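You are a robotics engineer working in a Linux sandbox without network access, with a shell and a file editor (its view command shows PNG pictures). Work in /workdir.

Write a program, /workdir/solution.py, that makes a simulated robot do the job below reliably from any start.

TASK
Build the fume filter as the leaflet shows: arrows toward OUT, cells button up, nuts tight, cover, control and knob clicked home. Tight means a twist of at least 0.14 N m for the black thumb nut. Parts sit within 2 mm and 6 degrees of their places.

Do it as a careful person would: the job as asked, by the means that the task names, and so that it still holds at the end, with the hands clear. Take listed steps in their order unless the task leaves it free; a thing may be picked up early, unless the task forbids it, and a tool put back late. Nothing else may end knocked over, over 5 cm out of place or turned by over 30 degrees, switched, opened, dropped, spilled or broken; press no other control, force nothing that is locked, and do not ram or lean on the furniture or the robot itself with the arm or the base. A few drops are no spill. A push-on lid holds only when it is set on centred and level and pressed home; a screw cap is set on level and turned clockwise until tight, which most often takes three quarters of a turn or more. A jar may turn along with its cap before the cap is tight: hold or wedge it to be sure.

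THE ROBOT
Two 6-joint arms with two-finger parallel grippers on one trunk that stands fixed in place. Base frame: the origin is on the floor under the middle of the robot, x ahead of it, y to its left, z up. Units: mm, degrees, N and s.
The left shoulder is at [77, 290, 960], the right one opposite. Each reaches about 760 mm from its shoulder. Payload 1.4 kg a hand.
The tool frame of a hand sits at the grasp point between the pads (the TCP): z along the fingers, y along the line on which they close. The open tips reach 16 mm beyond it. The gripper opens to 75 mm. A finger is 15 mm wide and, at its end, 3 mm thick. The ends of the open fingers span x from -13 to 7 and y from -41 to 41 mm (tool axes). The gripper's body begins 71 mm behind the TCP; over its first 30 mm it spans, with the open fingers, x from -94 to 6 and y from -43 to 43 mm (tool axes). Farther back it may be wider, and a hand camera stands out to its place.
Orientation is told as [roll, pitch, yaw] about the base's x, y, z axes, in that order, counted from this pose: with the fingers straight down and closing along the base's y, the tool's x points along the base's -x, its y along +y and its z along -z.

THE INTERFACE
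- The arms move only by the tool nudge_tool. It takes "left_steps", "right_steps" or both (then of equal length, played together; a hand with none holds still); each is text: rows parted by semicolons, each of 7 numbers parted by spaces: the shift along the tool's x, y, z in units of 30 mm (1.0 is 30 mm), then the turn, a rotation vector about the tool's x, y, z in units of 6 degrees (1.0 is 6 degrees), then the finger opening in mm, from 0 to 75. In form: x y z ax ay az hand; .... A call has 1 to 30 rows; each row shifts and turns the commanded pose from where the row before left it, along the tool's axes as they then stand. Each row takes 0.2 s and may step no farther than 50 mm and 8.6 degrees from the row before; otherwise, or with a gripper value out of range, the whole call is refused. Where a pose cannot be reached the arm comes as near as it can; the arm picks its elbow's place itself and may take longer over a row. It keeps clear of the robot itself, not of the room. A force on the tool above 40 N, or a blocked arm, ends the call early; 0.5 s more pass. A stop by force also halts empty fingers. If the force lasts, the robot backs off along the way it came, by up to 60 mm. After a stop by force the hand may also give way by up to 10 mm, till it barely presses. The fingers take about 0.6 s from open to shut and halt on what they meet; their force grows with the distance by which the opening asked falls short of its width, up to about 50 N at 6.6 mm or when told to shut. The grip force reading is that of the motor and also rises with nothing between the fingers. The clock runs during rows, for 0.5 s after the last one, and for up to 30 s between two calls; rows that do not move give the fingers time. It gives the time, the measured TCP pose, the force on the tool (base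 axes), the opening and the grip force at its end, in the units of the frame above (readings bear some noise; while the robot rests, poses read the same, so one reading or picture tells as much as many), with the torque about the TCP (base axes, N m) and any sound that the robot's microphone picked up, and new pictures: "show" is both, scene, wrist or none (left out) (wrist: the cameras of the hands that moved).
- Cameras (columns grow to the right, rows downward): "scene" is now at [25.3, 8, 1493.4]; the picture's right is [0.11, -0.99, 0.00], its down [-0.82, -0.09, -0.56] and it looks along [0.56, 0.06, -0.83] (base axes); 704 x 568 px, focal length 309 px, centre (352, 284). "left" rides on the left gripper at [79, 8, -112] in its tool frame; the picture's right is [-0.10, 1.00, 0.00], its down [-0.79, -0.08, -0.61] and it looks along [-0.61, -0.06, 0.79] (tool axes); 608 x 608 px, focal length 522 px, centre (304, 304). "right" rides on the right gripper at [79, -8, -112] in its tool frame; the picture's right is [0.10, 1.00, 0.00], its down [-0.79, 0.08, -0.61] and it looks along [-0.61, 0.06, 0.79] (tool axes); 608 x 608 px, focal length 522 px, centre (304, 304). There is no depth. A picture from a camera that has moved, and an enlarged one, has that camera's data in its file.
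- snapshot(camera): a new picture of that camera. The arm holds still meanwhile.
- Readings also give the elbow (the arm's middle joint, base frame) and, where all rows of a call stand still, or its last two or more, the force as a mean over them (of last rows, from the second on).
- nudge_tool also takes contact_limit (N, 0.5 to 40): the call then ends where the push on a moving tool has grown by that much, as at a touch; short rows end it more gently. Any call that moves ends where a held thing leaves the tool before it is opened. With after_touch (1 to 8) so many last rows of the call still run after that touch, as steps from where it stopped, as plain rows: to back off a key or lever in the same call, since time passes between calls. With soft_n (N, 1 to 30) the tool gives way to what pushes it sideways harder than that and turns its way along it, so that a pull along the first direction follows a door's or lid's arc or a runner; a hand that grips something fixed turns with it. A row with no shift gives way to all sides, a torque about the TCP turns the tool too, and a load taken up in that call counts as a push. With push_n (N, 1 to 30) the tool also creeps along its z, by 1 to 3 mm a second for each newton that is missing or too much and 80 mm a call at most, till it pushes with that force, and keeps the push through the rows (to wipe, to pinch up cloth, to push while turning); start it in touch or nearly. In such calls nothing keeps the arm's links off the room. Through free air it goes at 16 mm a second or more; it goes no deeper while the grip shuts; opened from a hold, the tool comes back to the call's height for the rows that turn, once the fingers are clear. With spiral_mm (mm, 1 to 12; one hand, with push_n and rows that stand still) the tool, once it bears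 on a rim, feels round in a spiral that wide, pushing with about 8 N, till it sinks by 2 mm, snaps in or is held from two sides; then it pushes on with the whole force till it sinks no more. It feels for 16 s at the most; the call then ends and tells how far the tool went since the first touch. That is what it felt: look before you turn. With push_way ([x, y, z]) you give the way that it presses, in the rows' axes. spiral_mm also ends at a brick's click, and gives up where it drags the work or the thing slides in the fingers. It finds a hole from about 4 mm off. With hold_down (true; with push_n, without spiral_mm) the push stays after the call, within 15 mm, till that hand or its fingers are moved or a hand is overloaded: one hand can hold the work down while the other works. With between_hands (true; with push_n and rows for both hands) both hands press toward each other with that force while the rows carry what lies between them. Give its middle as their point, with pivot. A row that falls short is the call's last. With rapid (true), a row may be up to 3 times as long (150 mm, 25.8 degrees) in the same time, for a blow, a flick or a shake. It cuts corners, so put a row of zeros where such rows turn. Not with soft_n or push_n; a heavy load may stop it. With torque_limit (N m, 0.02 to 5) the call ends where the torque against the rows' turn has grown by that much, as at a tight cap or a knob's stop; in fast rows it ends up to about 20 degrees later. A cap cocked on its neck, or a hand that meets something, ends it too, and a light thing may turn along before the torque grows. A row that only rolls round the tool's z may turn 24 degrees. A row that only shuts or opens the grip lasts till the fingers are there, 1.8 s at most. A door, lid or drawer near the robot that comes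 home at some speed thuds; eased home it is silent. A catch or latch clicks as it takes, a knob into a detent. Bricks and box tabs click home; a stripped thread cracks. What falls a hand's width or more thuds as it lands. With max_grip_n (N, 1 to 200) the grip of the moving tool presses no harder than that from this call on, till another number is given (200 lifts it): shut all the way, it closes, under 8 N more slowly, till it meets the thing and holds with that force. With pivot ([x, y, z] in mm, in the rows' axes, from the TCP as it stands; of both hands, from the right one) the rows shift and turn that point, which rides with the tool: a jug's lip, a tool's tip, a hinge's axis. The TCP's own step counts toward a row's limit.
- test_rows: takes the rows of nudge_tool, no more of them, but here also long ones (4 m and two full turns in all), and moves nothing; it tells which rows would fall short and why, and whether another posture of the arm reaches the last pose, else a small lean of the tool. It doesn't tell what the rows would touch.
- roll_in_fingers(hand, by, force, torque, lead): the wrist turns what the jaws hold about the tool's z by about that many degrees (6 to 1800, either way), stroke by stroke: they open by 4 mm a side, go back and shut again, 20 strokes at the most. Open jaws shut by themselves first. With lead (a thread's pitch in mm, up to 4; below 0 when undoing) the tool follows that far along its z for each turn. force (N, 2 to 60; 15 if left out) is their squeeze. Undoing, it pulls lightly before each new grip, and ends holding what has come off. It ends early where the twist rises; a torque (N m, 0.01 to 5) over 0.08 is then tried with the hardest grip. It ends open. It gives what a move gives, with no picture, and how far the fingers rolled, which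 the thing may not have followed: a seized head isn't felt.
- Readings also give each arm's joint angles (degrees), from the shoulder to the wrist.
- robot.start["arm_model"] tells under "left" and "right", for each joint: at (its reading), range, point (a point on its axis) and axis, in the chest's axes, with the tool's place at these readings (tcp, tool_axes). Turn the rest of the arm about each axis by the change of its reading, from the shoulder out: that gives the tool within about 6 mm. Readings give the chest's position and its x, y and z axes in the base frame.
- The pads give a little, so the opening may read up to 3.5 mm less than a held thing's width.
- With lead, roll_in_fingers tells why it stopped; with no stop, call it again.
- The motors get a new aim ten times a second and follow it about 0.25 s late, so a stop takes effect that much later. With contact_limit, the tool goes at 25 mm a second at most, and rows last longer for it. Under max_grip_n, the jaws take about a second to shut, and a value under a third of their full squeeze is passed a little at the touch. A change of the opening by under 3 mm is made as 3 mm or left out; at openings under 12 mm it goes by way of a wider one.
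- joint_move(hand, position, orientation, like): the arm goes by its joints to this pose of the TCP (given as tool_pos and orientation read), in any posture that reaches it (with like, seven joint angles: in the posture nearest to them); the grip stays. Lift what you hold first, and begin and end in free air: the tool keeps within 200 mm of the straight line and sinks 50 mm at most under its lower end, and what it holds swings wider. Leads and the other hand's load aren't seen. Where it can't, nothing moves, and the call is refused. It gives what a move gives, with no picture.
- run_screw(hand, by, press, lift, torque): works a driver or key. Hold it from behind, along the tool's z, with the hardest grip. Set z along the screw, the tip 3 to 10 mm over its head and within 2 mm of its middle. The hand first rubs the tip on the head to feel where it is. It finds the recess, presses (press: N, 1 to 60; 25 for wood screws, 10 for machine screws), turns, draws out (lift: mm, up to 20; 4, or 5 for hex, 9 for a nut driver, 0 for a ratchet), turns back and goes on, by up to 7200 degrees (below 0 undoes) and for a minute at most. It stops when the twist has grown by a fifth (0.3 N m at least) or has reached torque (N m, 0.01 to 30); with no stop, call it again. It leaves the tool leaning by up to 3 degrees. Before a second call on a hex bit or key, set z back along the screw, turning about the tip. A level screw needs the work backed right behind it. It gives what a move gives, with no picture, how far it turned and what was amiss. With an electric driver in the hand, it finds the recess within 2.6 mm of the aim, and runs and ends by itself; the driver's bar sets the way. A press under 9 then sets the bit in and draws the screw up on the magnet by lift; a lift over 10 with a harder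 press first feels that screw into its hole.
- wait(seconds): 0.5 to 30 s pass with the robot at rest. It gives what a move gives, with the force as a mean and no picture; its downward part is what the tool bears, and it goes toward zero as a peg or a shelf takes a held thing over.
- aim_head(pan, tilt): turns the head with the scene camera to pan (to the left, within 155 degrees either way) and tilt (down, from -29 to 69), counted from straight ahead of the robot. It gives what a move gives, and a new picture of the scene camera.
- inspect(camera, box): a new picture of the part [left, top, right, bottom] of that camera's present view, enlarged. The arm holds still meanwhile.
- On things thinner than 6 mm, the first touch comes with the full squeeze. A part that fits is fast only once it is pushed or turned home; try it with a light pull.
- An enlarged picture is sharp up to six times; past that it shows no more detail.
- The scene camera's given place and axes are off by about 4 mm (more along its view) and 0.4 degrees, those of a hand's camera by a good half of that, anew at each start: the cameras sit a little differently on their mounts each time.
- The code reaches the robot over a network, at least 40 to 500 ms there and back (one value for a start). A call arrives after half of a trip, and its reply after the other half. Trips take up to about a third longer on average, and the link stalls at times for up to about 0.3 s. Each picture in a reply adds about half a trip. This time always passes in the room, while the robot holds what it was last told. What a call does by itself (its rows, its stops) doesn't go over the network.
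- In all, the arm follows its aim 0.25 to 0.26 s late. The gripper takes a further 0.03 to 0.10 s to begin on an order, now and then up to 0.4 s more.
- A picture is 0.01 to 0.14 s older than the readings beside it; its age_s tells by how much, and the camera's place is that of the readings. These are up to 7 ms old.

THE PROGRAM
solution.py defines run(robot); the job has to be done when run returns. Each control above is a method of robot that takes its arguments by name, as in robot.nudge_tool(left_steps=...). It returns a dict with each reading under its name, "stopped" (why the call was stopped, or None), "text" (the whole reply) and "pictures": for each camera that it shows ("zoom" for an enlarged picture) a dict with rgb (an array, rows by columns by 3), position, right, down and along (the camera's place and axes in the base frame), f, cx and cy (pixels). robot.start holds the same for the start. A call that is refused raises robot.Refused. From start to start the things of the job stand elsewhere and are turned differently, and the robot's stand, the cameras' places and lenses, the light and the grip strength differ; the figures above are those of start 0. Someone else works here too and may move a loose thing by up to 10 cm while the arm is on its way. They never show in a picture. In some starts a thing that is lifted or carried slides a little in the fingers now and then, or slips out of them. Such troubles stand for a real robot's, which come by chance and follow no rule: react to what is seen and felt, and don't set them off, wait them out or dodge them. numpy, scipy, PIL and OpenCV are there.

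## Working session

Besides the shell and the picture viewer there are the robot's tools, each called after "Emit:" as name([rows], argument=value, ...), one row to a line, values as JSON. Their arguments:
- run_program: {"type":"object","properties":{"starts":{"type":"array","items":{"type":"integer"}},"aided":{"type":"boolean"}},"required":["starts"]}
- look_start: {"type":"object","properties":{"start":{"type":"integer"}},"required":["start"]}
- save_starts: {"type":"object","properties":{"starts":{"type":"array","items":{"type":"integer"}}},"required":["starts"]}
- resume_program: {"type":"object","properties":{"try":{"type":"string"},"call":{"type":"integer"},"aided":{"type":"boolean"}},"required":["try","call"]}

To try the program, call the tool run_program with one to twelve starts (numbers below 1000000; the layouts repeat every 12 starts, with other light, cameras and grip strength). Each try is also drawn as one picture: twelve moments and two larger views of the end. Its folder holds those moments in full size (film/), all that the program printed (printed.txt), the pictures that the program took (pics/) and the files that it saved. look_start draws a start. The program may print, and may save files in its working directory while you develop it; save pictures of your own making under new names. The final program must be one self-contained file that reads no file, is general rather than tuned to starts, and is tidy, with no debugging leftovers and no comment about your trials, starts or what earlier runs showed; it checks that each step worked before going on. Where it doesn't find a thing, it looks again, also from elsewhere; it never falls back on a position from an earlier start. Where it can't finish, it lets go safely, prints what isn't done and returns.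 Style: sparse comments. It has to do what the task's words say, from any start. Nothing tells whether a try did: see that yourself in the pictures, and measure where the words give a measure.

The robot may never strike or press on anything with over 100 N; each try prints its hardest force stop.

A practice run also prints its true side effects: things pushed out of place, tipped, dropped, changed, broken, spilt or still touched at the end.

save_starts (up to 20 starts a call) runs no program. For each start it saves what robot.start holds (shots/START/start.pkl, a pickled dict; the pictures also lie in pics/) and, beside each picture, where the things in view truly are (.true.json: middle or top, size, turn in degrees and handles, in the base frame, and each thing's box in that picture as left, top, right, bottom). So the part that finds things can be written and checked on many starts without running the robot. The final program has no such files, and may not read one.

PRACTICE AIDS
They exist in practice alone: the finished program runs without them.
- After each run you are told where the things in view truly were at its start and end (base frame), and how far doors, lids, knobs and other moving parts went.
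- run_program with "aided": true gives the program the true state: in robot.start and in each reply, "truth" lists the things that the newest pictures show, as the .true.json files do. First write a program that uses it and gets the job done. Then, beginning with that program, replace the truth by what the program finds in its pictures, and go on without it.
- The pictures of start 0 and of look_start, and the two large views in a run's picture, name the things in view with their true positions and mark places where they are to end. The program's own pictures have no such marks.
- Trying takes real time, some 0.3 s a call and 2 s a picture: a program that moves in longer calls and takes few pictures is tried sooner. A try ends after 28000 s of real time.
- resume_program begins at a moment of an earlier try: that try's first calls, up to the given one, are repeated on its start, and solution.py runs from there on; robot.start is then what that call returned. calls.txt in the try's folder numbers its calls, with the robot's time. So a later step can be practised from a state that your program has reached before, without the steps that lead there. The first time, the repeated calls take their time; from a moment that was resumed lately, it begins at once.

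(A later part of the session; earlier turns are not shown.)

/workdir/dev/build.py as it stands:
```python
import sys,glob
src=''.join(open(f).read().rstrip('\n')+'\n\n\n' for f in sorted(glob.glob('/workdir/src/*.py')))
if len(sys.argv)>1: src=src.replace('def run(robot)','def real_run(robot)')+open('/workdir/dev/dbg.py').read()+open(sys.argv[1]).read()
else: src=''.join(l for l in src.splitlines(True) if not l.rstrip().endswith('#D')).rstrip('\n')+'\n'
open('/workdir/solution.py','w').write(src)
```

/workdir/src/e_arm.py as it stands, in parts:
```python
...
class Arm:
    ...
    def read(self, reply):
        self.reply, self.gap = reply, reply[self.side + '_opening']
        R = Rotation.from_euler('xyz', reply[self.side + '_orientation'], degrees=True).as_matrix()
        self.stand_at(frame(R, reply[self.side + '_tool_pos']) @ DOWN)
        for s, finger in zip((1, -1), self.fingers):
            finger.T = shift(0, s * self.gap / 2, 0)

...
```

```bash
cd /workdir; ls; wc -l src/*
```

```text
dev
pics
runs
shots
solution.py
src
start0
  202 src/a_geo.py
  133 src/b_parts.py
  153 src/c_see.py
  137 src/d_find.py
  379 src/e_arm.py
  248 src/f_bench.py
  215 src/g_plan.py
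  399 src/h_job.py
 1866 total
```

```bash
cd /workdir; cat src/h_job.py
```

```text
# ---------------------------------------------------------------- handling

def astray(A, B, point, slack):
    """How far a point that rides with the hand at A is to the side of its place at B, in shares of the slack
    along and across the fingers' pads."""
    d, across = apply(A, point) - apply(B, point), B[:3, 1]
    return np.hypot(d @ np.cross(UP, across) / slack[0], d @ across / slack[1])


class Handler(Planner):
    def __init__(self, robot):
        super().__init__(robot)
        self.steps, self.doubts = list(STEPS), []

    def hover(self, arm, T):
        """Goes to the nearest free place behind T, from where the camera looks at it."""
        arm.travel(T @ shift(0, 0, max(self.floor - arm.lowest(T), 0) / T[2, 2]), self.floor)

    def settle(self, arm, goal, point, slack, tries=5):
        """Comes down on goal from free air, again and again till the point lands within the slack."""
        for k in range(tries):
            drop = max(self.floor - arm.lowest(goal), 24)
            if k or norm(arm.hand.T[:2, 3] - goal[:2, 3]) > 15:
                arm.travel(goal, self.floor, 4)
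            arm.come_down(goal, drop)
            dbg.say('  settle', apply(arm.hand.T, point) - apply(goal, point), astray(arm.hand.T, goal, point, slack), arm.q - arm.joints(goal), arm.q.round(0))  #D
            if astray(arm.hand.T, goal, point, slack) < 1 + 0.15 * k:
                return True
        return False

    def land(self, arm, target, goal, point, slack, close=False):
        """Comes down on goal(), which the looks keep putting right, till a look finds the point within the slack."""
        for k in range(5):
            self.settle(arm, goal(), point(), slack)
            self.look(arm, target, apply(arm.hand.T, point()) if close else None)
            miss = offset(goal(), arm.hand.T)
            dbg.say(' landed', miss, astray(arm.hand.T, goal(), point(), slack))  #D
            if astray(arm.hand.T, goal(), point(), slack) < 1.2 + 0.2 * k and norm(miss[3:]) < 2 + 0.5 * k:
                return
            arm.travel(goal(), self.floor, 4)
        raise Changed('the hand does not come to its place')

    def turn_to(self, arm, opening):
        """Gives the bench over to this arm."""
        for other in self.arms:
            if other is not arm and not other.parked:
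                other.park(self.floor)
        arm.opening, arm.parked = min(opening, 75), False

    def take(self, part, plan):
        arm, grasp = plan.arm, plan.grasp
        self.turn_to(arm, plan.opening)

        def goal(lift=0):
            return raised(part.world @ grasp.T, lift)

        for _ in range(3):
            before = arm.joints(goal())
            self.hover(arm, goal())
            self.look(arm, part)
            if abs(arm.joints(goal()) - before).max() < 1.5:
                break
        clear = apply(part.world, part.shape.corners)[:, 2].max() + 5 - arm.lowest(goal())
        self.land(arm, part, lambda: goal(clear), lambda: (0, 0, TIP), (2 if part.kind.is_round else 3.5, 1.8))
        if not arm.sink_to(goal()[2, 3], 2):
            raise Changed(f'the fingers do not get down beside the {part.kind.name}')
        dbg.say(' take', part.kind.name, offset(goal(), arm.hand.T))  #D
        arm.grip(0, part.kind.squeeze)
        dbg.say(' gap', arm.gap, grasp.width, arm.reply[arm.side + '_gripper_force'])  #D
        if not grasp.width - 4.5 < arm.gap < grasp.width + 2.5:
            arm.grip(plan.opening)
            raise Changed(f'the {part.kind.name} was not gripped')
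        part.attach(arm.hand)
        arm.load, arm.held, arm.origin, part.seat, part.vouched = part, arm.gap, arm.hand.T, None, False
        part.T[1, 3] = inv(grasp.T)[1, 3]
        arm.anchor = part.T

    def let_go(self, arm, opening, parent=None):
        part, arm.load = arm.load, None
        part.attach(parent)
        arm.grip(opening)
        return part

    def put_down(self, arm, T, opening):
        part = arm.load
        self.hover(arm, T @ inv(part.T))
        self.settle(arm, raised(T @ inv(part.T), 10), (0, 0, TIP), (6, 6))
        free = arm.push()
        for _ in range(5):
            if not arm.sink_to(arm.hand.T[2, 3] - 6, 3) or arm.push() > free + 4:
                break
        arm.bear(arm.q, part.world[:3, 3], 0)
        self.let_go(arm, opening)
        part.T = settled(part.kind, part.T, self.level)
        self.hover(arm, arm.hand.T)

    def unload(self, arm):
        """Sets whatever the hand holds on the nearest free place."""
        part, grasp = arm.load, Grasp(inv(arm.load.T), arm.held + 1, 0)
        options = [(rank + cost, T) for rank, T in self.places(part) if (cost := strain(arm, T @ grasp.T)) is not None]
        for _, T in sorted(options, key=lambda o: o[0]):
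            if put := self.take_cost(arm, part, T, grasp):
                return self.put_down(arm, T, put[1])
        self.put_down(arm, arm.origin @ part.T, grasp.width + 9)

    def relocate(self, part, plan):
        self.take(part, plan)
        self.hover(plan.arm, plan.T @ inv(part.T))
        self.look(plan.arm, part)
        self.put_down(plan.arm, plan.T, plan.release)
        self.look(plan.arm, part)

    def unblock(self, part, avoid=(), depth=0):
        """Moves one of the parts that keep the hands from this one."""
        found, room = self.obstacles(part)
        if not found or depth > 2:
            raise Failed(f'the {part.kind.name} cannot be reached')
        self.move_aside(found, list(avoid) + room, depth + 1)

    def move_aside(self, parts, avoid, depth=0):
        plans = [(plan, p) for p in parts if (plan := self.detour(p, self.places(p, avoid)))]
        if not plans:
            return self.unblock(parts[0], avoid, depth)
        plan, part = min(plans, key=lambda o: o[0].cost)
        dbg.say('aside', part.kind.name, part.T[:3, 3], plan.T[:3, 3], plan.arm.side)  #D
        self.relocate(part, plan)

    # the base

    def site(self):
        for x in range(330, 430, 5):
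            T = shift(x, -45, self.level) @ turn(2, -135)
            if self.room_at(apply(T, rect(150, 126, 0, r=6))).min() >= 5:
                break
        return T

    def track(self, site, n):
        x = offset(self.base.world, site)
        return [moved(self.base.world, x * np.repeat([t, t * t], 3)) for t in np.linspace(0, 1, n)]

    def bring_base(self):
        site = self.site()
        if norm(offset(self.base.T, site)) < 15:
            return
        way = [Node(T, shape=PLINTH) for T in self.track(site, 11)]
        while blockers := [p for p in self.loose() if min(gap(p, n) for n in way[2:]) < 10 or gap(p, way[-1]) < 20]:
            self.move_aside(blockers, way)
        best = None
        for rough, arm, grasp in self.takes(self.base, self.base.T):
            costs = [strain(arm, n.T @ grasp.T) for n in way[::2]]
            if None not in costs and (take := self.take_cost(arm, self.base, self.base.T, grasp)):
                cost = grasp.cost + take[0] + max(costs)
                if best is None or cost < best.cost:
                    best = SimpleNamespace(cost=cost, arm=arm, grasp=grasp, opening=take[1])
        if best is None:
            raise Failed('the base cannot be reached')
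        arm = best.arm
        dbg.say('drag', arm.side, best.cost, site[:3, 3])  #D
        self.take(self.base, best)
        arm.glide([arm.joints(T @ inv(self.base.T)) for T in self.track(site, 16)])
        self.let_go(arm, best.opening)
        self.base.T = resting(BASE, turn(2, bearing(self.base.T[:3, 0])), *self.base.T[:2, 3], self.level)
        self.hover(arm, arm.hand.T)
        self.look(arm, self.base)

    # seating

    def look_around(self, kind):
        """Searches with the hand cameras for a part that the head does not see."""
        for x, y, roll in itertools.product((420, 540), (100, -200, 330), (0, -60, 60)):
            arm = self.arms[y < 0]
            self.turn_to(arm, 75)
            arm.travel(arm.upright(np.array([x, y, self.level + 150]), roll), self.floor)
            finder = Finder(self.look(arm, None), self.level, arm.body())
            if (part := finder.find(kind, self.parts, True)) and part.merit > SURE:
                self.parts.append(part)
                finder.view.orient(part, self.parts + arm.body())
                return [part]
        raise Changed(f'no {kind.name} is to be seen')

    def fetch(self, step):
        """Takes a part for the step with a grip that can seat it, setting it down once on the way if need be."""
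        for _ in range(8):
            if self.stale:
                self.survey()
            parts = [p for p in self.parts if p.kind is step.kind and p.parent and p.seat is None]
            parts = parts or self.loose(step.kind)
            parts = parts or self.look_around(step.kind)
            upright = [p for p in parts if upness(p.kind, p.world) > 0.7]
            plans = [(plan.cost, plan, p) for p in upright if (plan := self.direct(p, p.world, step))]
            if not plans or min(o[0] for o in plans) > 7:
                plans += [(plan.cost + 1, plan, p) for p in upright if (plan := self.staging(p, step))]
            plans = plans or [(plan.cost, plan, p) for p in parts if p not in upright and (plan := self.righting(p))]
            if not plans:
                self.unblock(parts[0])
                continue
            _, plan, part = min(plans, key=lambda o: o[0])
            dbg.say('fetch' if hasattr(plan, 'seat') else 'stage', part.kind.name, part.T[:3, 3], plan.arm.side, plan.cost, plan.grasp.width, angle((part.world @ plan.grasp.T)[:3, 2], -UP))  #D
            if hasattr(plan, 'seat'):
                self.take(part, plan)
                return part, plan
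            self.relocate(part, plan)
        raise Failed(f'the {step.kind.name} cannot be brought to its place')

    def insert(self, arm, part, step, plan):
        """One try at bringing the held part down into its seat. Tells whether it is there."""
        def goal(lift=0):
            return raised(self.base.world @ plan.seat, lift) @ inv(part.T)

        def foot():
            return apply(part.T, (0, 0, part.shape.low[2] * plan.seat[2, 2]))

        def height():
            return arm.hand.T[2, 3] - goal(plan.lift)[2, 3]

        def rep(t): dbg.say('   ' + t, offset(self.base.world @ plan.seat, part.world), backward(arm.sign, arm.aim) - arm.q, arm.reply.get(arm.side + '_mean force'))  #D
        self.hover(arm, goal())
        self.look(arm, part)
        self.land(arm, part, lambda: goal(step.entry + 4), foot, (1.4, 0.7) if part.kind in PANELS else (0.9, 0.9), True)
        dbg.mark(self, 'lined')  #D
        arm.sounds, stalled = '', np.inf
        while not arm.sink_to(goal(plan.lift)[2, 3], 1) and step.grip + 1.5 < height() < stalled - 2:
            stalled = height()
            rep('stall')  #D
            arm.seek(3)
            rep('seek')  #D
        rep('down')  #D
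        if plan.lift and height() < 3.5:
            if height() < -2:
                arm.rise(-height())
            return True
        if height() + plan.lift > max(step.caught, step.grip + 3.5):
            return False
        arm.press(lambda: part.world[:3, 3], 20 if step.clicks else 5, step.clicks)
        if part.kind is NUT or 'snap' in arm.sounds:
            return True
        view = self.look(arm, part, part.world[:3, 3])
        rep('seen')  #D
        return self.height(view, part, plan.seat, self.parts + arm.body()) < step.caught

    def press_home(self, arm, part, step, R):
        """Presses on the part's top with the fingertips, beside a shaft or stud if it has one."""
        def top():
            middle, half = part.kind.handle
            return apply(part.world, middle) + half[2] * UP

        def goal(lift):
            return raised(frame(R, top()) @ shift(0, 0, -TIP), lift)

        arm.grip({CONTROL: 13, RING: 9}.get(part.kind, 0), 15)
        self.land(arm, part, lambda: goal(14), lambda: (0, 0, TIP), (2, 1.6))
        arm.sink_to(goal(-step.caught - 4)[2, 3], 1)
        arm.press(lambda: apply(arm.hand.T, (0, 0, TIP)), 32 if step.clicks else 12, step.clicks)

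    def set_in(self, step):
        part, plan = self.fetch(step)
        arm, seat = plan.arm, plan.seat
        try:
            if not any(self.insert(arm, part, step, plan) for _ in range(3)):
                raise Changed(f'the {part.kind.name} does not go in')
        except Changed:
            if not arm.slipped or norm(offset(self.base.world @ seat, part.world)[:2]) > 10:
                raise
        R = (self.base.world @ seat @ plan.grasp.T)[:3, :3]
        self.let_go(arm, plan.grasp.width + 6, self.base)
        part.T = seat
        for presses in range(3):
            self.hover(arm, arm.hand.T)
            view = self.look(arm, self.base)
            height = self.height(view, part, seat, self.parts + arm.body())
            dbg.seat(self, part, seat)  #D
            home = height < (4.5 if part.kind is NUT else 1.8)
            if home and ('snap' in arm.sounds or not step.clicks) or height > step.caught + 2 or presses == 2:
                break
            self.press_home(arm, part, step, R)
        if not home or view.orient(part, self.parts + arm.body()):
            if view.support(part, self.parts + arm.body())[0] < 0.45:
                self.parts.remove(part)
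            raise Changed(f'the {part.kind.name} is not home')
        if step.clicks and 'snap' not in arm.sounds:
            self.doubts.append(f'the {part.kind.name} is down, but no click was heard')
        part.seat = part.T = seat
        return part

    def tighten(self, nut):
        """Runs the nut down in half turns, till it takes well over the twist asked for."""
        def centre():
            return apply(self.base.world, (*nut.seat[:2, 3], 70 + TIP))

        def effort(arm):
            costs = [strain(arm, arm.upright(centre(), a), 30) for a in (-95, 0, 95)]
            return np.inf if None in costs else sum(costs)

        arm = min(self.arms, key=effort)
        if effort(arm) == np.inf:
            raise Failed('the nut is out of reach')
        self.turn_to(arm, 38)
        self.hover(arm, arm.upright(centre(), 95))
        self.look(arm, self.base)
        self.land(arm, self.base, lambda: raised(arm.upright(centre(), 95), 24), lambda: (0, 0, TIP), (2, 2))
        if not arm.sink_to(centre()[2], 2):
            raise Changed('the fingers do not get down beside the nut')
        for _ in range(22):
            arm.grip(0, 50)
            if abs(arm.gap - 21) > 2.5:
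                raise Changed('the nut was not gripped')
            twist, angle_rolled = arm.wring(np.r_[centre()[:2], arm.hand.T[2, 3] - 3], -95, 0.24, bool(nut.twists))
            nut.seat = raised(nut.seat, max(NUT_HOME - nut.seat[2, 3], -angle_rolled / 360))
            nut.twists = nut.twists + [twist] if twist > 0.07 else []
            arm.grip(38)
            if twist > 0.2 or len(nut.twists) > 3:
                break
            arm.unwind(centre(), 95)
            self.look(arm, self.base)
        if max(nut.twists, default=0) < 0.16:
            self.doubts.append('a thumb nut did not take the twist asked for')
        self.hover(arm, arm.hand.T)
        nut.T = nut.seat = frame(nut.seat[:3, :3], (*nut.seat[:2, 3], NUT_HOME))
        self.look(arm, self.base)
        dbg.seat(self, nut, nut.seat)  #D

    # the whole job

    def withdraw(self):
        """Empties the hands and takes them up."""
        for arm in self.arms:
            if arm.slipped:
                self.parts.remove(arm.load)
                arm.load, arm.slipped = None, False
            if not arm.load and not arm.parked and arm.opening < arm.gap - 3:
                arm.relax()
                arm.grip(arm.gap + 8)
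            if not arm.parked and arm.lowest(arm.hand.T) < self.floor - 4:
                arm.rise(self.floor - arm.lowest(arm.hand.T))
            if arm.load:
                self.unload(arm)

    def attempt(self, action, *arguments):
        """Does the action, and starts it afresh after a look round whenever things are not as thought."""
        for k in range(10):
            try:
                if k:
                    self.withdraw()
                    self.survey()
                return action(*arguments)
            except Changed as change:
                dbg.say('CHANGED', change)  #D
                reason = change
        raise Failed(reason)

    def begin(self):
        for arm in self.arms:
            arm.wake()
        self.survey()

    def review(self):
        """A last look from the head at what shows of the finished filter."""
        self.survey()
        view = self.closeup(self.base.T[:3, 3] + 40 * UP, 260)
        shown = [p for p in self.parts if p.kind in (HOOD, COVER, KNOB, NUT)]
        fit([view], shown + [self.base], {self.base: (4, 4, 2, 0.5, 0.5, 2)}, self.parts, (3, 2, 1.5, 1, 0.7, 0.7))
        dbg.say('review', [(p.kind.name, round(view.support(p, self.parts, 1.0)[0], 2)) for p in shown])  #D
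        self.doubts += [f'the {p.kind.name} is not seen in its place at the end' for p in shown
                        if view.support(p, self.parts, 1.0)[0] < 0.3]

    def build(self):
        self.attempt(self.begin)
        self.attempt(self.bring_base)
        while self.steps:
            part = self.attempt(self.set_in, self.steps[0])
            if part.kind is NUT:
                self.attempt(self.tighten, part)
            self.steps.pop(0)
        self.attempt(self.review)

    def give_up(self):
        """Sets down what is held and clears the hands, as far as that can still be done."""
        for _ in range(3):
            try:
                self.withdraw()
                for arm in self.arms:
                    arm.park(self.floor)
                return
            except (Changed, self.robot.Refused):
                continue


def run(robot):
    job = Handler(robot)
    try:
        job.build()
    except (Failed, robot.Refused) as reason:
        print('Stopped:', reason)
        print('Not done:', ', '.join(step.kind.name for step in job.steps) or 'the last check')
        job.give_up()
    else:
        print('The filter is built.')
    for doubt in job.doubts:
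        print('Unsure:', doubt)
```

```bash
cd /workdir; cat dev/x1.py; python dev/build.py dev/x1.py; python -c "import ast;ast.parse(open('solution.py').read())"; cat src/e_arm.py
```

```text
def go(robot):
    real_run(robot)
# ---------------------------------------------------------------- the arms

DOWN = np.diag([-1.0, 1.0, -1.0, 1.0])
TOOL = DOWN @ shift(44, 0, 166.3)
LIMITS = np.array([[-70, -30, 30, -80, 12, -112], [95, 100, 150, 84, 168, 112]])
TIP = 16
SAG, PLAY = np.array([0, 0.35, -0.2, 0.1, 0, 0]), np.array([0.4, 1.4, 0.65, 0.65, 0.7, 0.6])
STIFFNESS = np.array([80, 80, 80, 10, 10, 10]) * 1000 * DEG ** 2
# joint zeros, tool mount, stand, sag of the joints that bear weight, and what holds only near the last look
ERRORS = np.r_[[1.5] * 6, [2.0] * 3, [0.5] * 3, [6.0] * 3, [0.5] * 3, [1.5] * 4, [1.2] * 3, [0.3] * 3]


def finger_shape(s):
    cuts = ((TIP, -6, 3), (-13, -28, 7.5), (-34, -52, 16), (-44, -66, 20), (-65, -66, 20))
    return Shape([Solid([(x, s * y, z) for z, back, t in piece for x in (back, 7) for y in (0, t)], step=3)
                  for piece in (cuts[:2], cuts[1:])])


def finger_outline(s):
    inner = [(4.5, 0, 15), (-4.9, 0, 15), (-11.5, 0, 8.2), (-20.4, 0, -2.8), (-27, 0, -13.8)]
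    outer = [(6.5, s * y, z) for y, z in ((2, 15.2), (3.4, 8.2), (5.3, -2.8), (7.2, -12.8), (14.3, -29.8))]
    shape = finger_shape(s)
    shape.solids = []
    shape.edges = np.vstack([stroke(a, b, -UP, -UP, step=1.5) for line in (inner, outer)
                             for a, b in zip(line, line[1:])])
    return shape


FINGERS = [finger_shape(s) for s in (1, -1)]
PALM = Shape([block(101, 116, -85, -65, -43.5, step=6), block(68, 68, -200, -85, -44, step=6)])
CAMERA = Shape([block(44, 44, -32, -1, step=5)])


def links(sign, q):
    T, out = shift(60, 300 * sign, 960), []
    for step, axis, a in (((0, 0, 0), 2, -sign * q[0]), ((20, 0, 0), 1, q[1]), ((0, 0, 264), 1, q[2] - 90),
                          ((245, 0, 60), 1, q[3] - 90), ((0, 0, -74), 0, sign * (q[4] - 90)),
                          ((0, 0, 0), 2, sign * q[5])):
        T = T @ shift(*step) @ turn(axis, a)
        out.append(T)
    return out


def forward(sign, q):
    return links(sign, q)[-1] @ TOOL


def backward(sign, T):
    """Joint angles for a tool pose, with the elbow stretched where it is out of reach."""
    W = T @ inv(TOOL)
    w = W[:3, 3] - (60, 300 * sign, 960)
    swing = bearing(w)
    M = turn(2, -swing) @ W
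    pitch = np.arctan2(M[0, 2], M[2, 2])
    x, z = np.hypot(*w[:2]) - 20 + 74 * np.sin(pitch), w[2] + 74 * np.cos(pitch)
    fore = np.hypot(245, 60)
    bend = np.arccos(np.clip((x * x + z * z - 264 ** 2 - fore ** 2) / (2 * 264 * fore), -1, 1))
    shoulder = np.arctan2(x, z) - np.arctan2(fore * np.sin(bend), 264 + fore * np.cos(bend))
    elbow = bend + np.arctan2(60, 245)
    return np.array([-sign * swing * DEG, shoulder, elbow, pitch + np.pi - shoulder - elbow,
                     np.pi / 2 - sign * np.arcsin(np.clip(M[1, 2], -1, 1)),
                     sign * np.arctan2(M[1, 0], M[1, 1])]) / DEG


def jacobian(sign, q, point):
    """Shift of the point (mm) and turn (degrees) for a degree of each joint."""
    frames = links(sign, q)
    axes = np.array([s * T[:3, k] for T, k, s in zip(frames, (2, 1, 1, 1, 0, 2), (-sign, 1, 1, 1, sign, sign))])
    return np.r_[DEG * np.cross(axes, point - np.array([T[:3, 3] for T in frames])).T, axes.T]


def within(q, margin=0):
    return ((q > LIMITS[0] + margin) & (q < LIMITS[1] - margin)).all()


class Arm:
    """Poses given to an arm are true ones: it learns how its readings err and how its joints lag."""

    def __init__(self, robot, side):
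        self.robot, self.side, self.sign = robot, side, 1 if side == 'left' else -1
        self.hand = Node(np.eye(4), None, PALM, 2)
        self.fingers = [Node(np.eye(4), self.hand, shape, 1) for shape in FINGERS]
        self.error, self.doubt, self.last_look = np.zeros(len(ERRORS)), np.diag(ERRORS ** 2), np.zeros(6)
        self.landings = [(np.zeros(6), np.zeros(6))] * 4
        self.load, self.held, self.origin, self.anchor, self.slipped = None, 0, None, None, False
        self.force, self.sounds, self.twists, self.parked = 200, '', [0.09] * 3, False
        self.read(robot.start)
        self.aim, self.opening = self.reading, min(self.gap, 75)
        self.mount = inv(self.reading) @ camera_frame(robot.start['pictures'][side])
        self.camera = Node(self.mount, self.hand, CAMERA)

    # what the readings mean

    def read(self, reply):
        self.reply, self.gap = reply, reply[self.side + '_opening']
        R = Rotation.from_euler('xyz', reply[self.side + '_orientation'], degrees=True).as_matrix()
        self.stand_at(frame(R, reply[self.side + '_tool_pos']) @ DOWN)
        for s, finger in zip((1, -1), self.fingers):
            finger.T = shift(0, s * self.gap / 2, 0)

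    def stand_at(self, reading):
        self.reading, self.q = reading, backward(self.sign, reading)
        self.hand.T = self.pose(self.q)

    def nearness(self, q):
        return np.exp(-(norm(q - self.last_look) / 40) ** 2)

    def error_map(self, q, near):
        T = forward(self.sign, q)
        J = jacobian(self.sign, q, T[:3, 3])
        stand = np.eye(6)
        stand[:3, 3:] = DEG * np.cross(np.eye(3), T[:3, 3] - (450, 0, 800)).T
        weight = -jacobian(self.sign, q, apply(T, (-30, 0, -110)))[2] / (DEG * np.array([1, 400, 250, 100, 100, 1]))
        return np.c_[J, np.kron(np.eye(2), T[:3, :3]), stand, (J * weight)[:, 1:5], near * np.eye(6)]

    def misreading(self, q):
        return self.error_map(q, self.nearness(q)) @ self.error

    def pose(self, q):
        return moved(forward(self.sign, q), self.misreading(q))

    def joints(self, T, rounds=2):
        q = backward(self.sign, T)
        for _ in range(rounds):
            q = backward(self.sign, moved(T, -self.misreading(q)))
        return q

    def expect(self):
        """The covariance of the hand's pose before a look from here."""
        keep = np.r_[np.ones(len(ERRORS) - 6), [0.97 * self.nearness(self.q)] * 6]
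        self.error, self.last_look = self.error * keep, self.q
        self.doubt = self.doubt * np.outer(keep, keep) + np.diag((1 - keep ** 2) * ERRORS ** 2)
        self.hand.T = self.pose(self.q)
        H = self.error_map(self.q, 1)
        return H @ self.doubt @ H.T

    def learn(self, covariance):
        """Takes the hand's pose as a look has just measured it."""
        H = self.error_map(self.q, 1)
        S = H @ self.doubt @ H.T
        gain = self.doubt @ H.T @ np.linalg.inv(S)
        self.error = self.error + gain @ (offset(self.reading, self.hand.T) - H @ self.error)
        self.doubt = self.doubt - gain @ (S - covariance) @ gain.T

    def view(self, around=None, width=0):
        """A picture of the hand camera; enlarged, if a point and a width in mm are given."""
        if around is None:
            reply = self.robot.snapshot(camera=self.side)
            picture = reply['pictures'][self.side]
            self.wide = View(picture, self.camera)
        else:
            u, depth = self.wide.project(around)
            half = np.clip(width / 2 * self.wide.f / depth, 55, 300)
            u = np.clip(u, half, self.wide.size - half)
            reply = self.robot.inspect(camera=self.side, box=np.r_[u - half, u + half].tolist())
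            picture = reply['pictures']['zoom']
        self.sounds += str(reply.get('heard', ''))
        self.stand_at(camera_frame(picture) @ inv(self.mount))
        return self.wide if around is None else View(picture, self.camera)

    def wake(self):
        """Measures how the camera sits on the hand."""
        self.relax()
        self.grip(75)
        picture = self.call('nudge_tool', show='wrist', **{self.side + '_steps': '0 0 0 0 0 0 75'})['pictures'][self.side]
        self.mount = self.camera.T = told = inv(self.reading) @ camera_frame(picture)
        view = View(picture, self.camera)
        edges = [Node(f.T, self.hand, finger_outline(s)) for s, f in zip((1, -1), self.fingers)]
        samples = [view.normals(e, view.contour(e, [])) for e in edges]
        miss, _ = view.best_shift(np.vstack([s[1] for s in samples]), np.vstack([s[2] for s in samples]), 28)
        self.camera.T = told @ shift(*(-miss * 140 / view.f), 0)
        fit([view], edges, {self.camera: [2] * 3 + [0.2] * 3}, [], (1.5, 1.5, 1, 0.7, 0.5, 0.4), {self.camera: told})

    # the hand's room

    def body(self, T=None, opening=None):
        """The hand's pieces; at another pose and opening, if given."""
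        if T is None:
            return self.fingers + [self.hand]
        return [Node(T @ shift(0, s * opening / 2, 0), shape=f) for s, f in zip((1, -1), FINGERS)] + [
            Node(T, shape=PALM), Node(T @ self.camera.T, shape=CAMERA)]

    def lowest(self, T):
        pieces = self.body(T, self.gap) + ([Node(T @ self.load.T, shape=self.load.shape)] if self.load else [])
        return min(apply(n.T, n.shape.corners)[:, 2].min() for n in pieces)

    def leaning(self, T, elbow=34):
        """Joint angles for T, with the hand leant outward as far as the reach demands."""
        q = self.joints(T)
        T = moved(T, -self.misreading(q))
        axis = np.r_[0, 0, 0, -links(self.sign, q)[0][:3, 1]]
        low, high = 0, 45
        while (q[2] < elbow or q[3] > LIMITS[1, 3] or low) and high - low > 0.02:
            q = backward(self.sign, moved(T, axis * (lean := (low + high) / 2)))
            low, high = (lean, high) if q[2] < elbow or q[3] > LIMITS[1, 3] else (max(low, 1e-6), lean)
        return q

    # moving

    def call(self, name, **arguments):
        reply = getattr(self.robot, name)(**arguments)
        self.read(reply)
        self.sounds += str(reply.get('heard', ''))
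        self.slipped = bool(self.load) and (self.slipped or 'left the tool' in str(reply['stopped'])
                                            or self.gap < self.held - 3)
        if reply['stopped'] or name == 'joint_move':
            self.aim = self.reading
        return reply

    def send(self, aims, **options):
        """Plays commanded poses as rows."""
        rows, last = [], self.aim
        for T in aims:
            x = offset(last, T)
            n = int(max(norm(x[:3]) / 45, norm(x[3:]) / 8)) + 1
            for k in range(n):
                A = moved(last, x * k / n)[:3, :3]
                rows.append((moved(last, x * (k + 1) / n), np.r_[x[:3] @ A / 30, x[3:] @ A / 6] / n))
            last = T
        for i in range(0, len(rows), 30):
            text = '; '.join(' '.join(f'{v:.5f}' for v in (*row, self.opening)) for _, row in rows[i:i + 30])
            self.aim = rows[i:i + 30][-1][0]
            if stop := self.call('nudge_tool', **{self.side + '_steps': text}, **options)['stopped']:
                raise Changed(stop)

    def lag(self, q, way):
        """Where the joints come to rest beside their command, after moving that way."""
        weights = np.array([np.exp(-(norm(q - at) / 25) ** 2) + 0.04 for at, _ in self.landings])
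        return SAG - way * PLAY + weights @ np.array([miss for _, miss in self.landings]) / weights.sum()

    def leads(self, start, path, way, pace=5):
        """Commands that take the joints from start along the path; they jump the play where a joint turns back."""
        aims = []
        for q in path:
            step = q - start
            if (turned := np.sign(step) * (abs(step) > 0.06)).tolist() != way.tolist():
                way = turned
                aims.append(start - self.lag(start, way))
            n = int(abs(step).max() / pace) + 1
            aims += [start + step * (k + 1) / n - self.lag(q, way) for k in range(n)]
            start = q
        return aims

    def follow(self, aims, **options):
        self.send([forward(self.sign, q) for q in aims + aims[-1:] * 2], **options)

    def glide(self, path, pace=5, **options):
        self.follow(self.leads(self.q, path, np.full(6, np.nan), pace), **options)

    def line(self, T, pace=8, **options):
        start, elbow = self.hand.T, min(self.q[2] - 0.5, self.joints(T)[2] - 0.5, 34)
        x = offset(start, T)
        n = int(max(norm(x[:3]) / pace, norm(x[3:]) / 4)) + 1
        self.glide([self.leaning(moved(start, x * (k + 1) / n), max(elbow, 26)) for k in range(n)], **options)

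    def rise(self, h):
        self.line(raised(self.hand.T, h), 12)

    def travel(self, T, floor, near=0):
        """Goes over to T with nothing of the hand or its load lower than floor on the way."""
        def aloft(A):
            return raised(A, max(floor - self.lowest(A), 0))

        if (h := floor - self.lowest(self.hand.T)) > 4:
            self.rise(h)
        self.relax()
        start, end = self.q, self.leaning(aloft(T))
        n = int(abs(end - start).max() / 14) + 1
        if abs(end - start).max() > near:
            self.glide([self.leaning(aloft(self.pose(start + (end - start) * (k + 1) / n))) for k in range(n)], 7)

    def come_down(self, T, drop):
        """Comes straight down on T. Each joint first takes up its play, so that it lands the same each time."""
        n = int(np.ceil(drop / 8))
        elbow = np.clip(self.joints(T)[2] - 3, 26, 34)
        path = np.array([self.leaning(raised(T, drop * k / n), elbow) for k in range(n, -1, -1)])
        way = np.array([-1, 1, 1 if path[-1, 2] > path[-2, 2] else -1, -1, -1, -1])
        start = path[0] - 2 * way
        aims = self.leads(self.q, [start], np.zeros(6)) + [q - self.lag(path[-1], way) for q in (start, *path)]
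        self.follow(aims)
        self.landings.append((self.q, np.clip(self.q - aims[-1] - SAG + way * PLAY, -1.5, 1.5)))

    def sink(self, h):
        """Carries a descent on by h, with the joints lagging as they do now."""
        n = int(abs(h) / 8) + 1
        lead = backward(self.sign, self.aim) - self.q
        self.follow([self.joints(raised(self.hand.T, -h * (k + 1) / n)) + lead for k in range(n)])

    def push(self):
        """The downward push that the hand reads, with the joints' friction."""
        return self.reply.get(self.side + '_mean force', self.reply[self.side + '_wrist_force'])[2]

    def sink_to(self, z, slack):
        """Sinks to that height, pressing only lightly on what is in the way. Tells whether it got there."""
        short, free = 0, self.push()
        while (h := self.hand.T[2, 3] - z) > slack and short < 7 and self.push() < free + 10:
            step = min(h + min(short, 3), 14)
            self.sink(step)
            short += max(self.hand.T[2, 3] - z - h + step, 0.3)
        return h <= slack

    def pressing(self, q, force):
        """How far the command has to lie beside q for the fingertips to press straight down."""
        return -force * jacobian(self.sign, q, apply(forward(self.sign, q), (0, 0, TIP)))[2] / STIFFNESS

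    def bear(self, q, point, force):
        """Presses straight down at the point, from the joint angles q."""
        lead = -force * jacobian(self.sign, q, point - self.hand.T[:3, 3] + self.reading[:3, 3])[2] / STIFFNESS
        start, end = backward(self.sign, self.aim), q + lead - SAG + PLAY * np.tanh(lead)
        self.follow([start + (end - start) * k / 3 for k in (1, 2, 3)])

    def upright(self, centre, roll):
        """The hand pointing straight down, rolled against the way that the arm stretches."""
        return shift(*centre) @ turn(2, bearing(centre - (60, 300 * self.sign, 0)) + roll) @ DOWN

    def roll(self):
        return wrap(bearing(self.hand.T[:3, 0]) - bearing(self.upright(self.hand.T[:3, 3], 0)[:3, 0]))

    def unwind(self, centre, to):
        """Rolls the open hand back about its TCP."""
        rolls = np.linspace(self.roll(), to, int(abs(to - self.roll()) / 7.9) + 2)[1:]
        self.glide([self.joints(self.upright(centre, a)) for a in rolls], 9)

    def twist(self):
        """The clockwise twist that the hand gives, beyond the wrist's own friction."""
        readings, idle = [self.reply[self.side + '_ft_torque'][2]], np.median(self.twists)
        if readings[0] > idle + 0.05:
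            readings += [self.call('wait', seconds=0.5)[self.side + '_ft_torque'][2] for _ in range(3)]
        self.twists.append(np.mean(readings))
        return self.twists[-1] - idle

    def wring(self, centre, end, torque, loaded):
        """Rolls clockwise to the end or up to the torque, by small steps once the twist rises. It presses down
        meanwhile, so that the work does not turn along. Returns the greatest twist and the angle rolled."""
        start, roll, most, small = self.roll(), self.roll(), 0, 0
        while roll > end and most < torque and small < 7:
            loaded = loaded or most > 0.07
            rolls = [roll - 4.5] if loaded else np.linspace(roll, max(roll - 27, end), 5)[1:]
            aims = [self.joints(self.upright(centre, a)) for a in rolls]
            self.follow([q - SAG + self.pressing(q, 18 if loaded else 11) for q in aims])
            roll, most, small = rolls[-1], max(most, self.twist()), small + loaded
            dbg.say('  wring', roll, self.twists[-1], most, backward(self.sign, self.aim)[5] - self.q[5], self.hand.T[:3, 3] - centre, self.gap) if most > 0.05 or roll <= end else None  #D
        self.relax()
        return most, start - roll

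    def press(self, point, most, clicks):
        """Presses down ever harder, till it clicks or the hand slides off."""
        start = self.hand.T
        for force in np.linspace(5, most, int(np.ceil(most / 5))):
            self.bear(self.q, point(), force)
            dbg.say('   press', force, offset(start, self.hand.T)[:3], self.reply.get(self.side + '_mean force'))  #D
            if clicks and 'snap' in self.sounds or norm(offset(start, self.hand.T)[:2]) > 3 + 0.25 * force:
                break
        self.bear(self.q, point(), 0)

    def seek(self, width, force=8):
        """Feels round for the hole that the load belongs in."""
        self.call('nudge_tool', push_n=force, spiral_mm=width, push_way=(-self.hand.T[2, :3]).tolist(),
                  **{self.side + '_steps': f'0 0 0 0 0 0 {self.opening}'})
        self.relax()

    def relax(self):
        """Brings the command into line with the readings."""
        try:
            self.call('joint_move', hand=self.side, position=self.reply[self.side + '_tool_pos'],
                      orientation=self.reply[self.side + '_orientation'])
        except self.robot.Refused:
            self.send([self.reading])

    def grip(self, opening, force=None):
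        self.opening = float(np.clip(opening, 0, 75))
        self.force = force or self.force
        self.send([self.aim], max_grip_n=self.force)
        self.send([self.aim] * 2)

    def park(self, floor):
        self.travel(shift(250, 80 + 420 * self.sign, 960) @ turn(2, 10 + 20 * self.sign) @ DOWN, floor)
        self.parked = True
```

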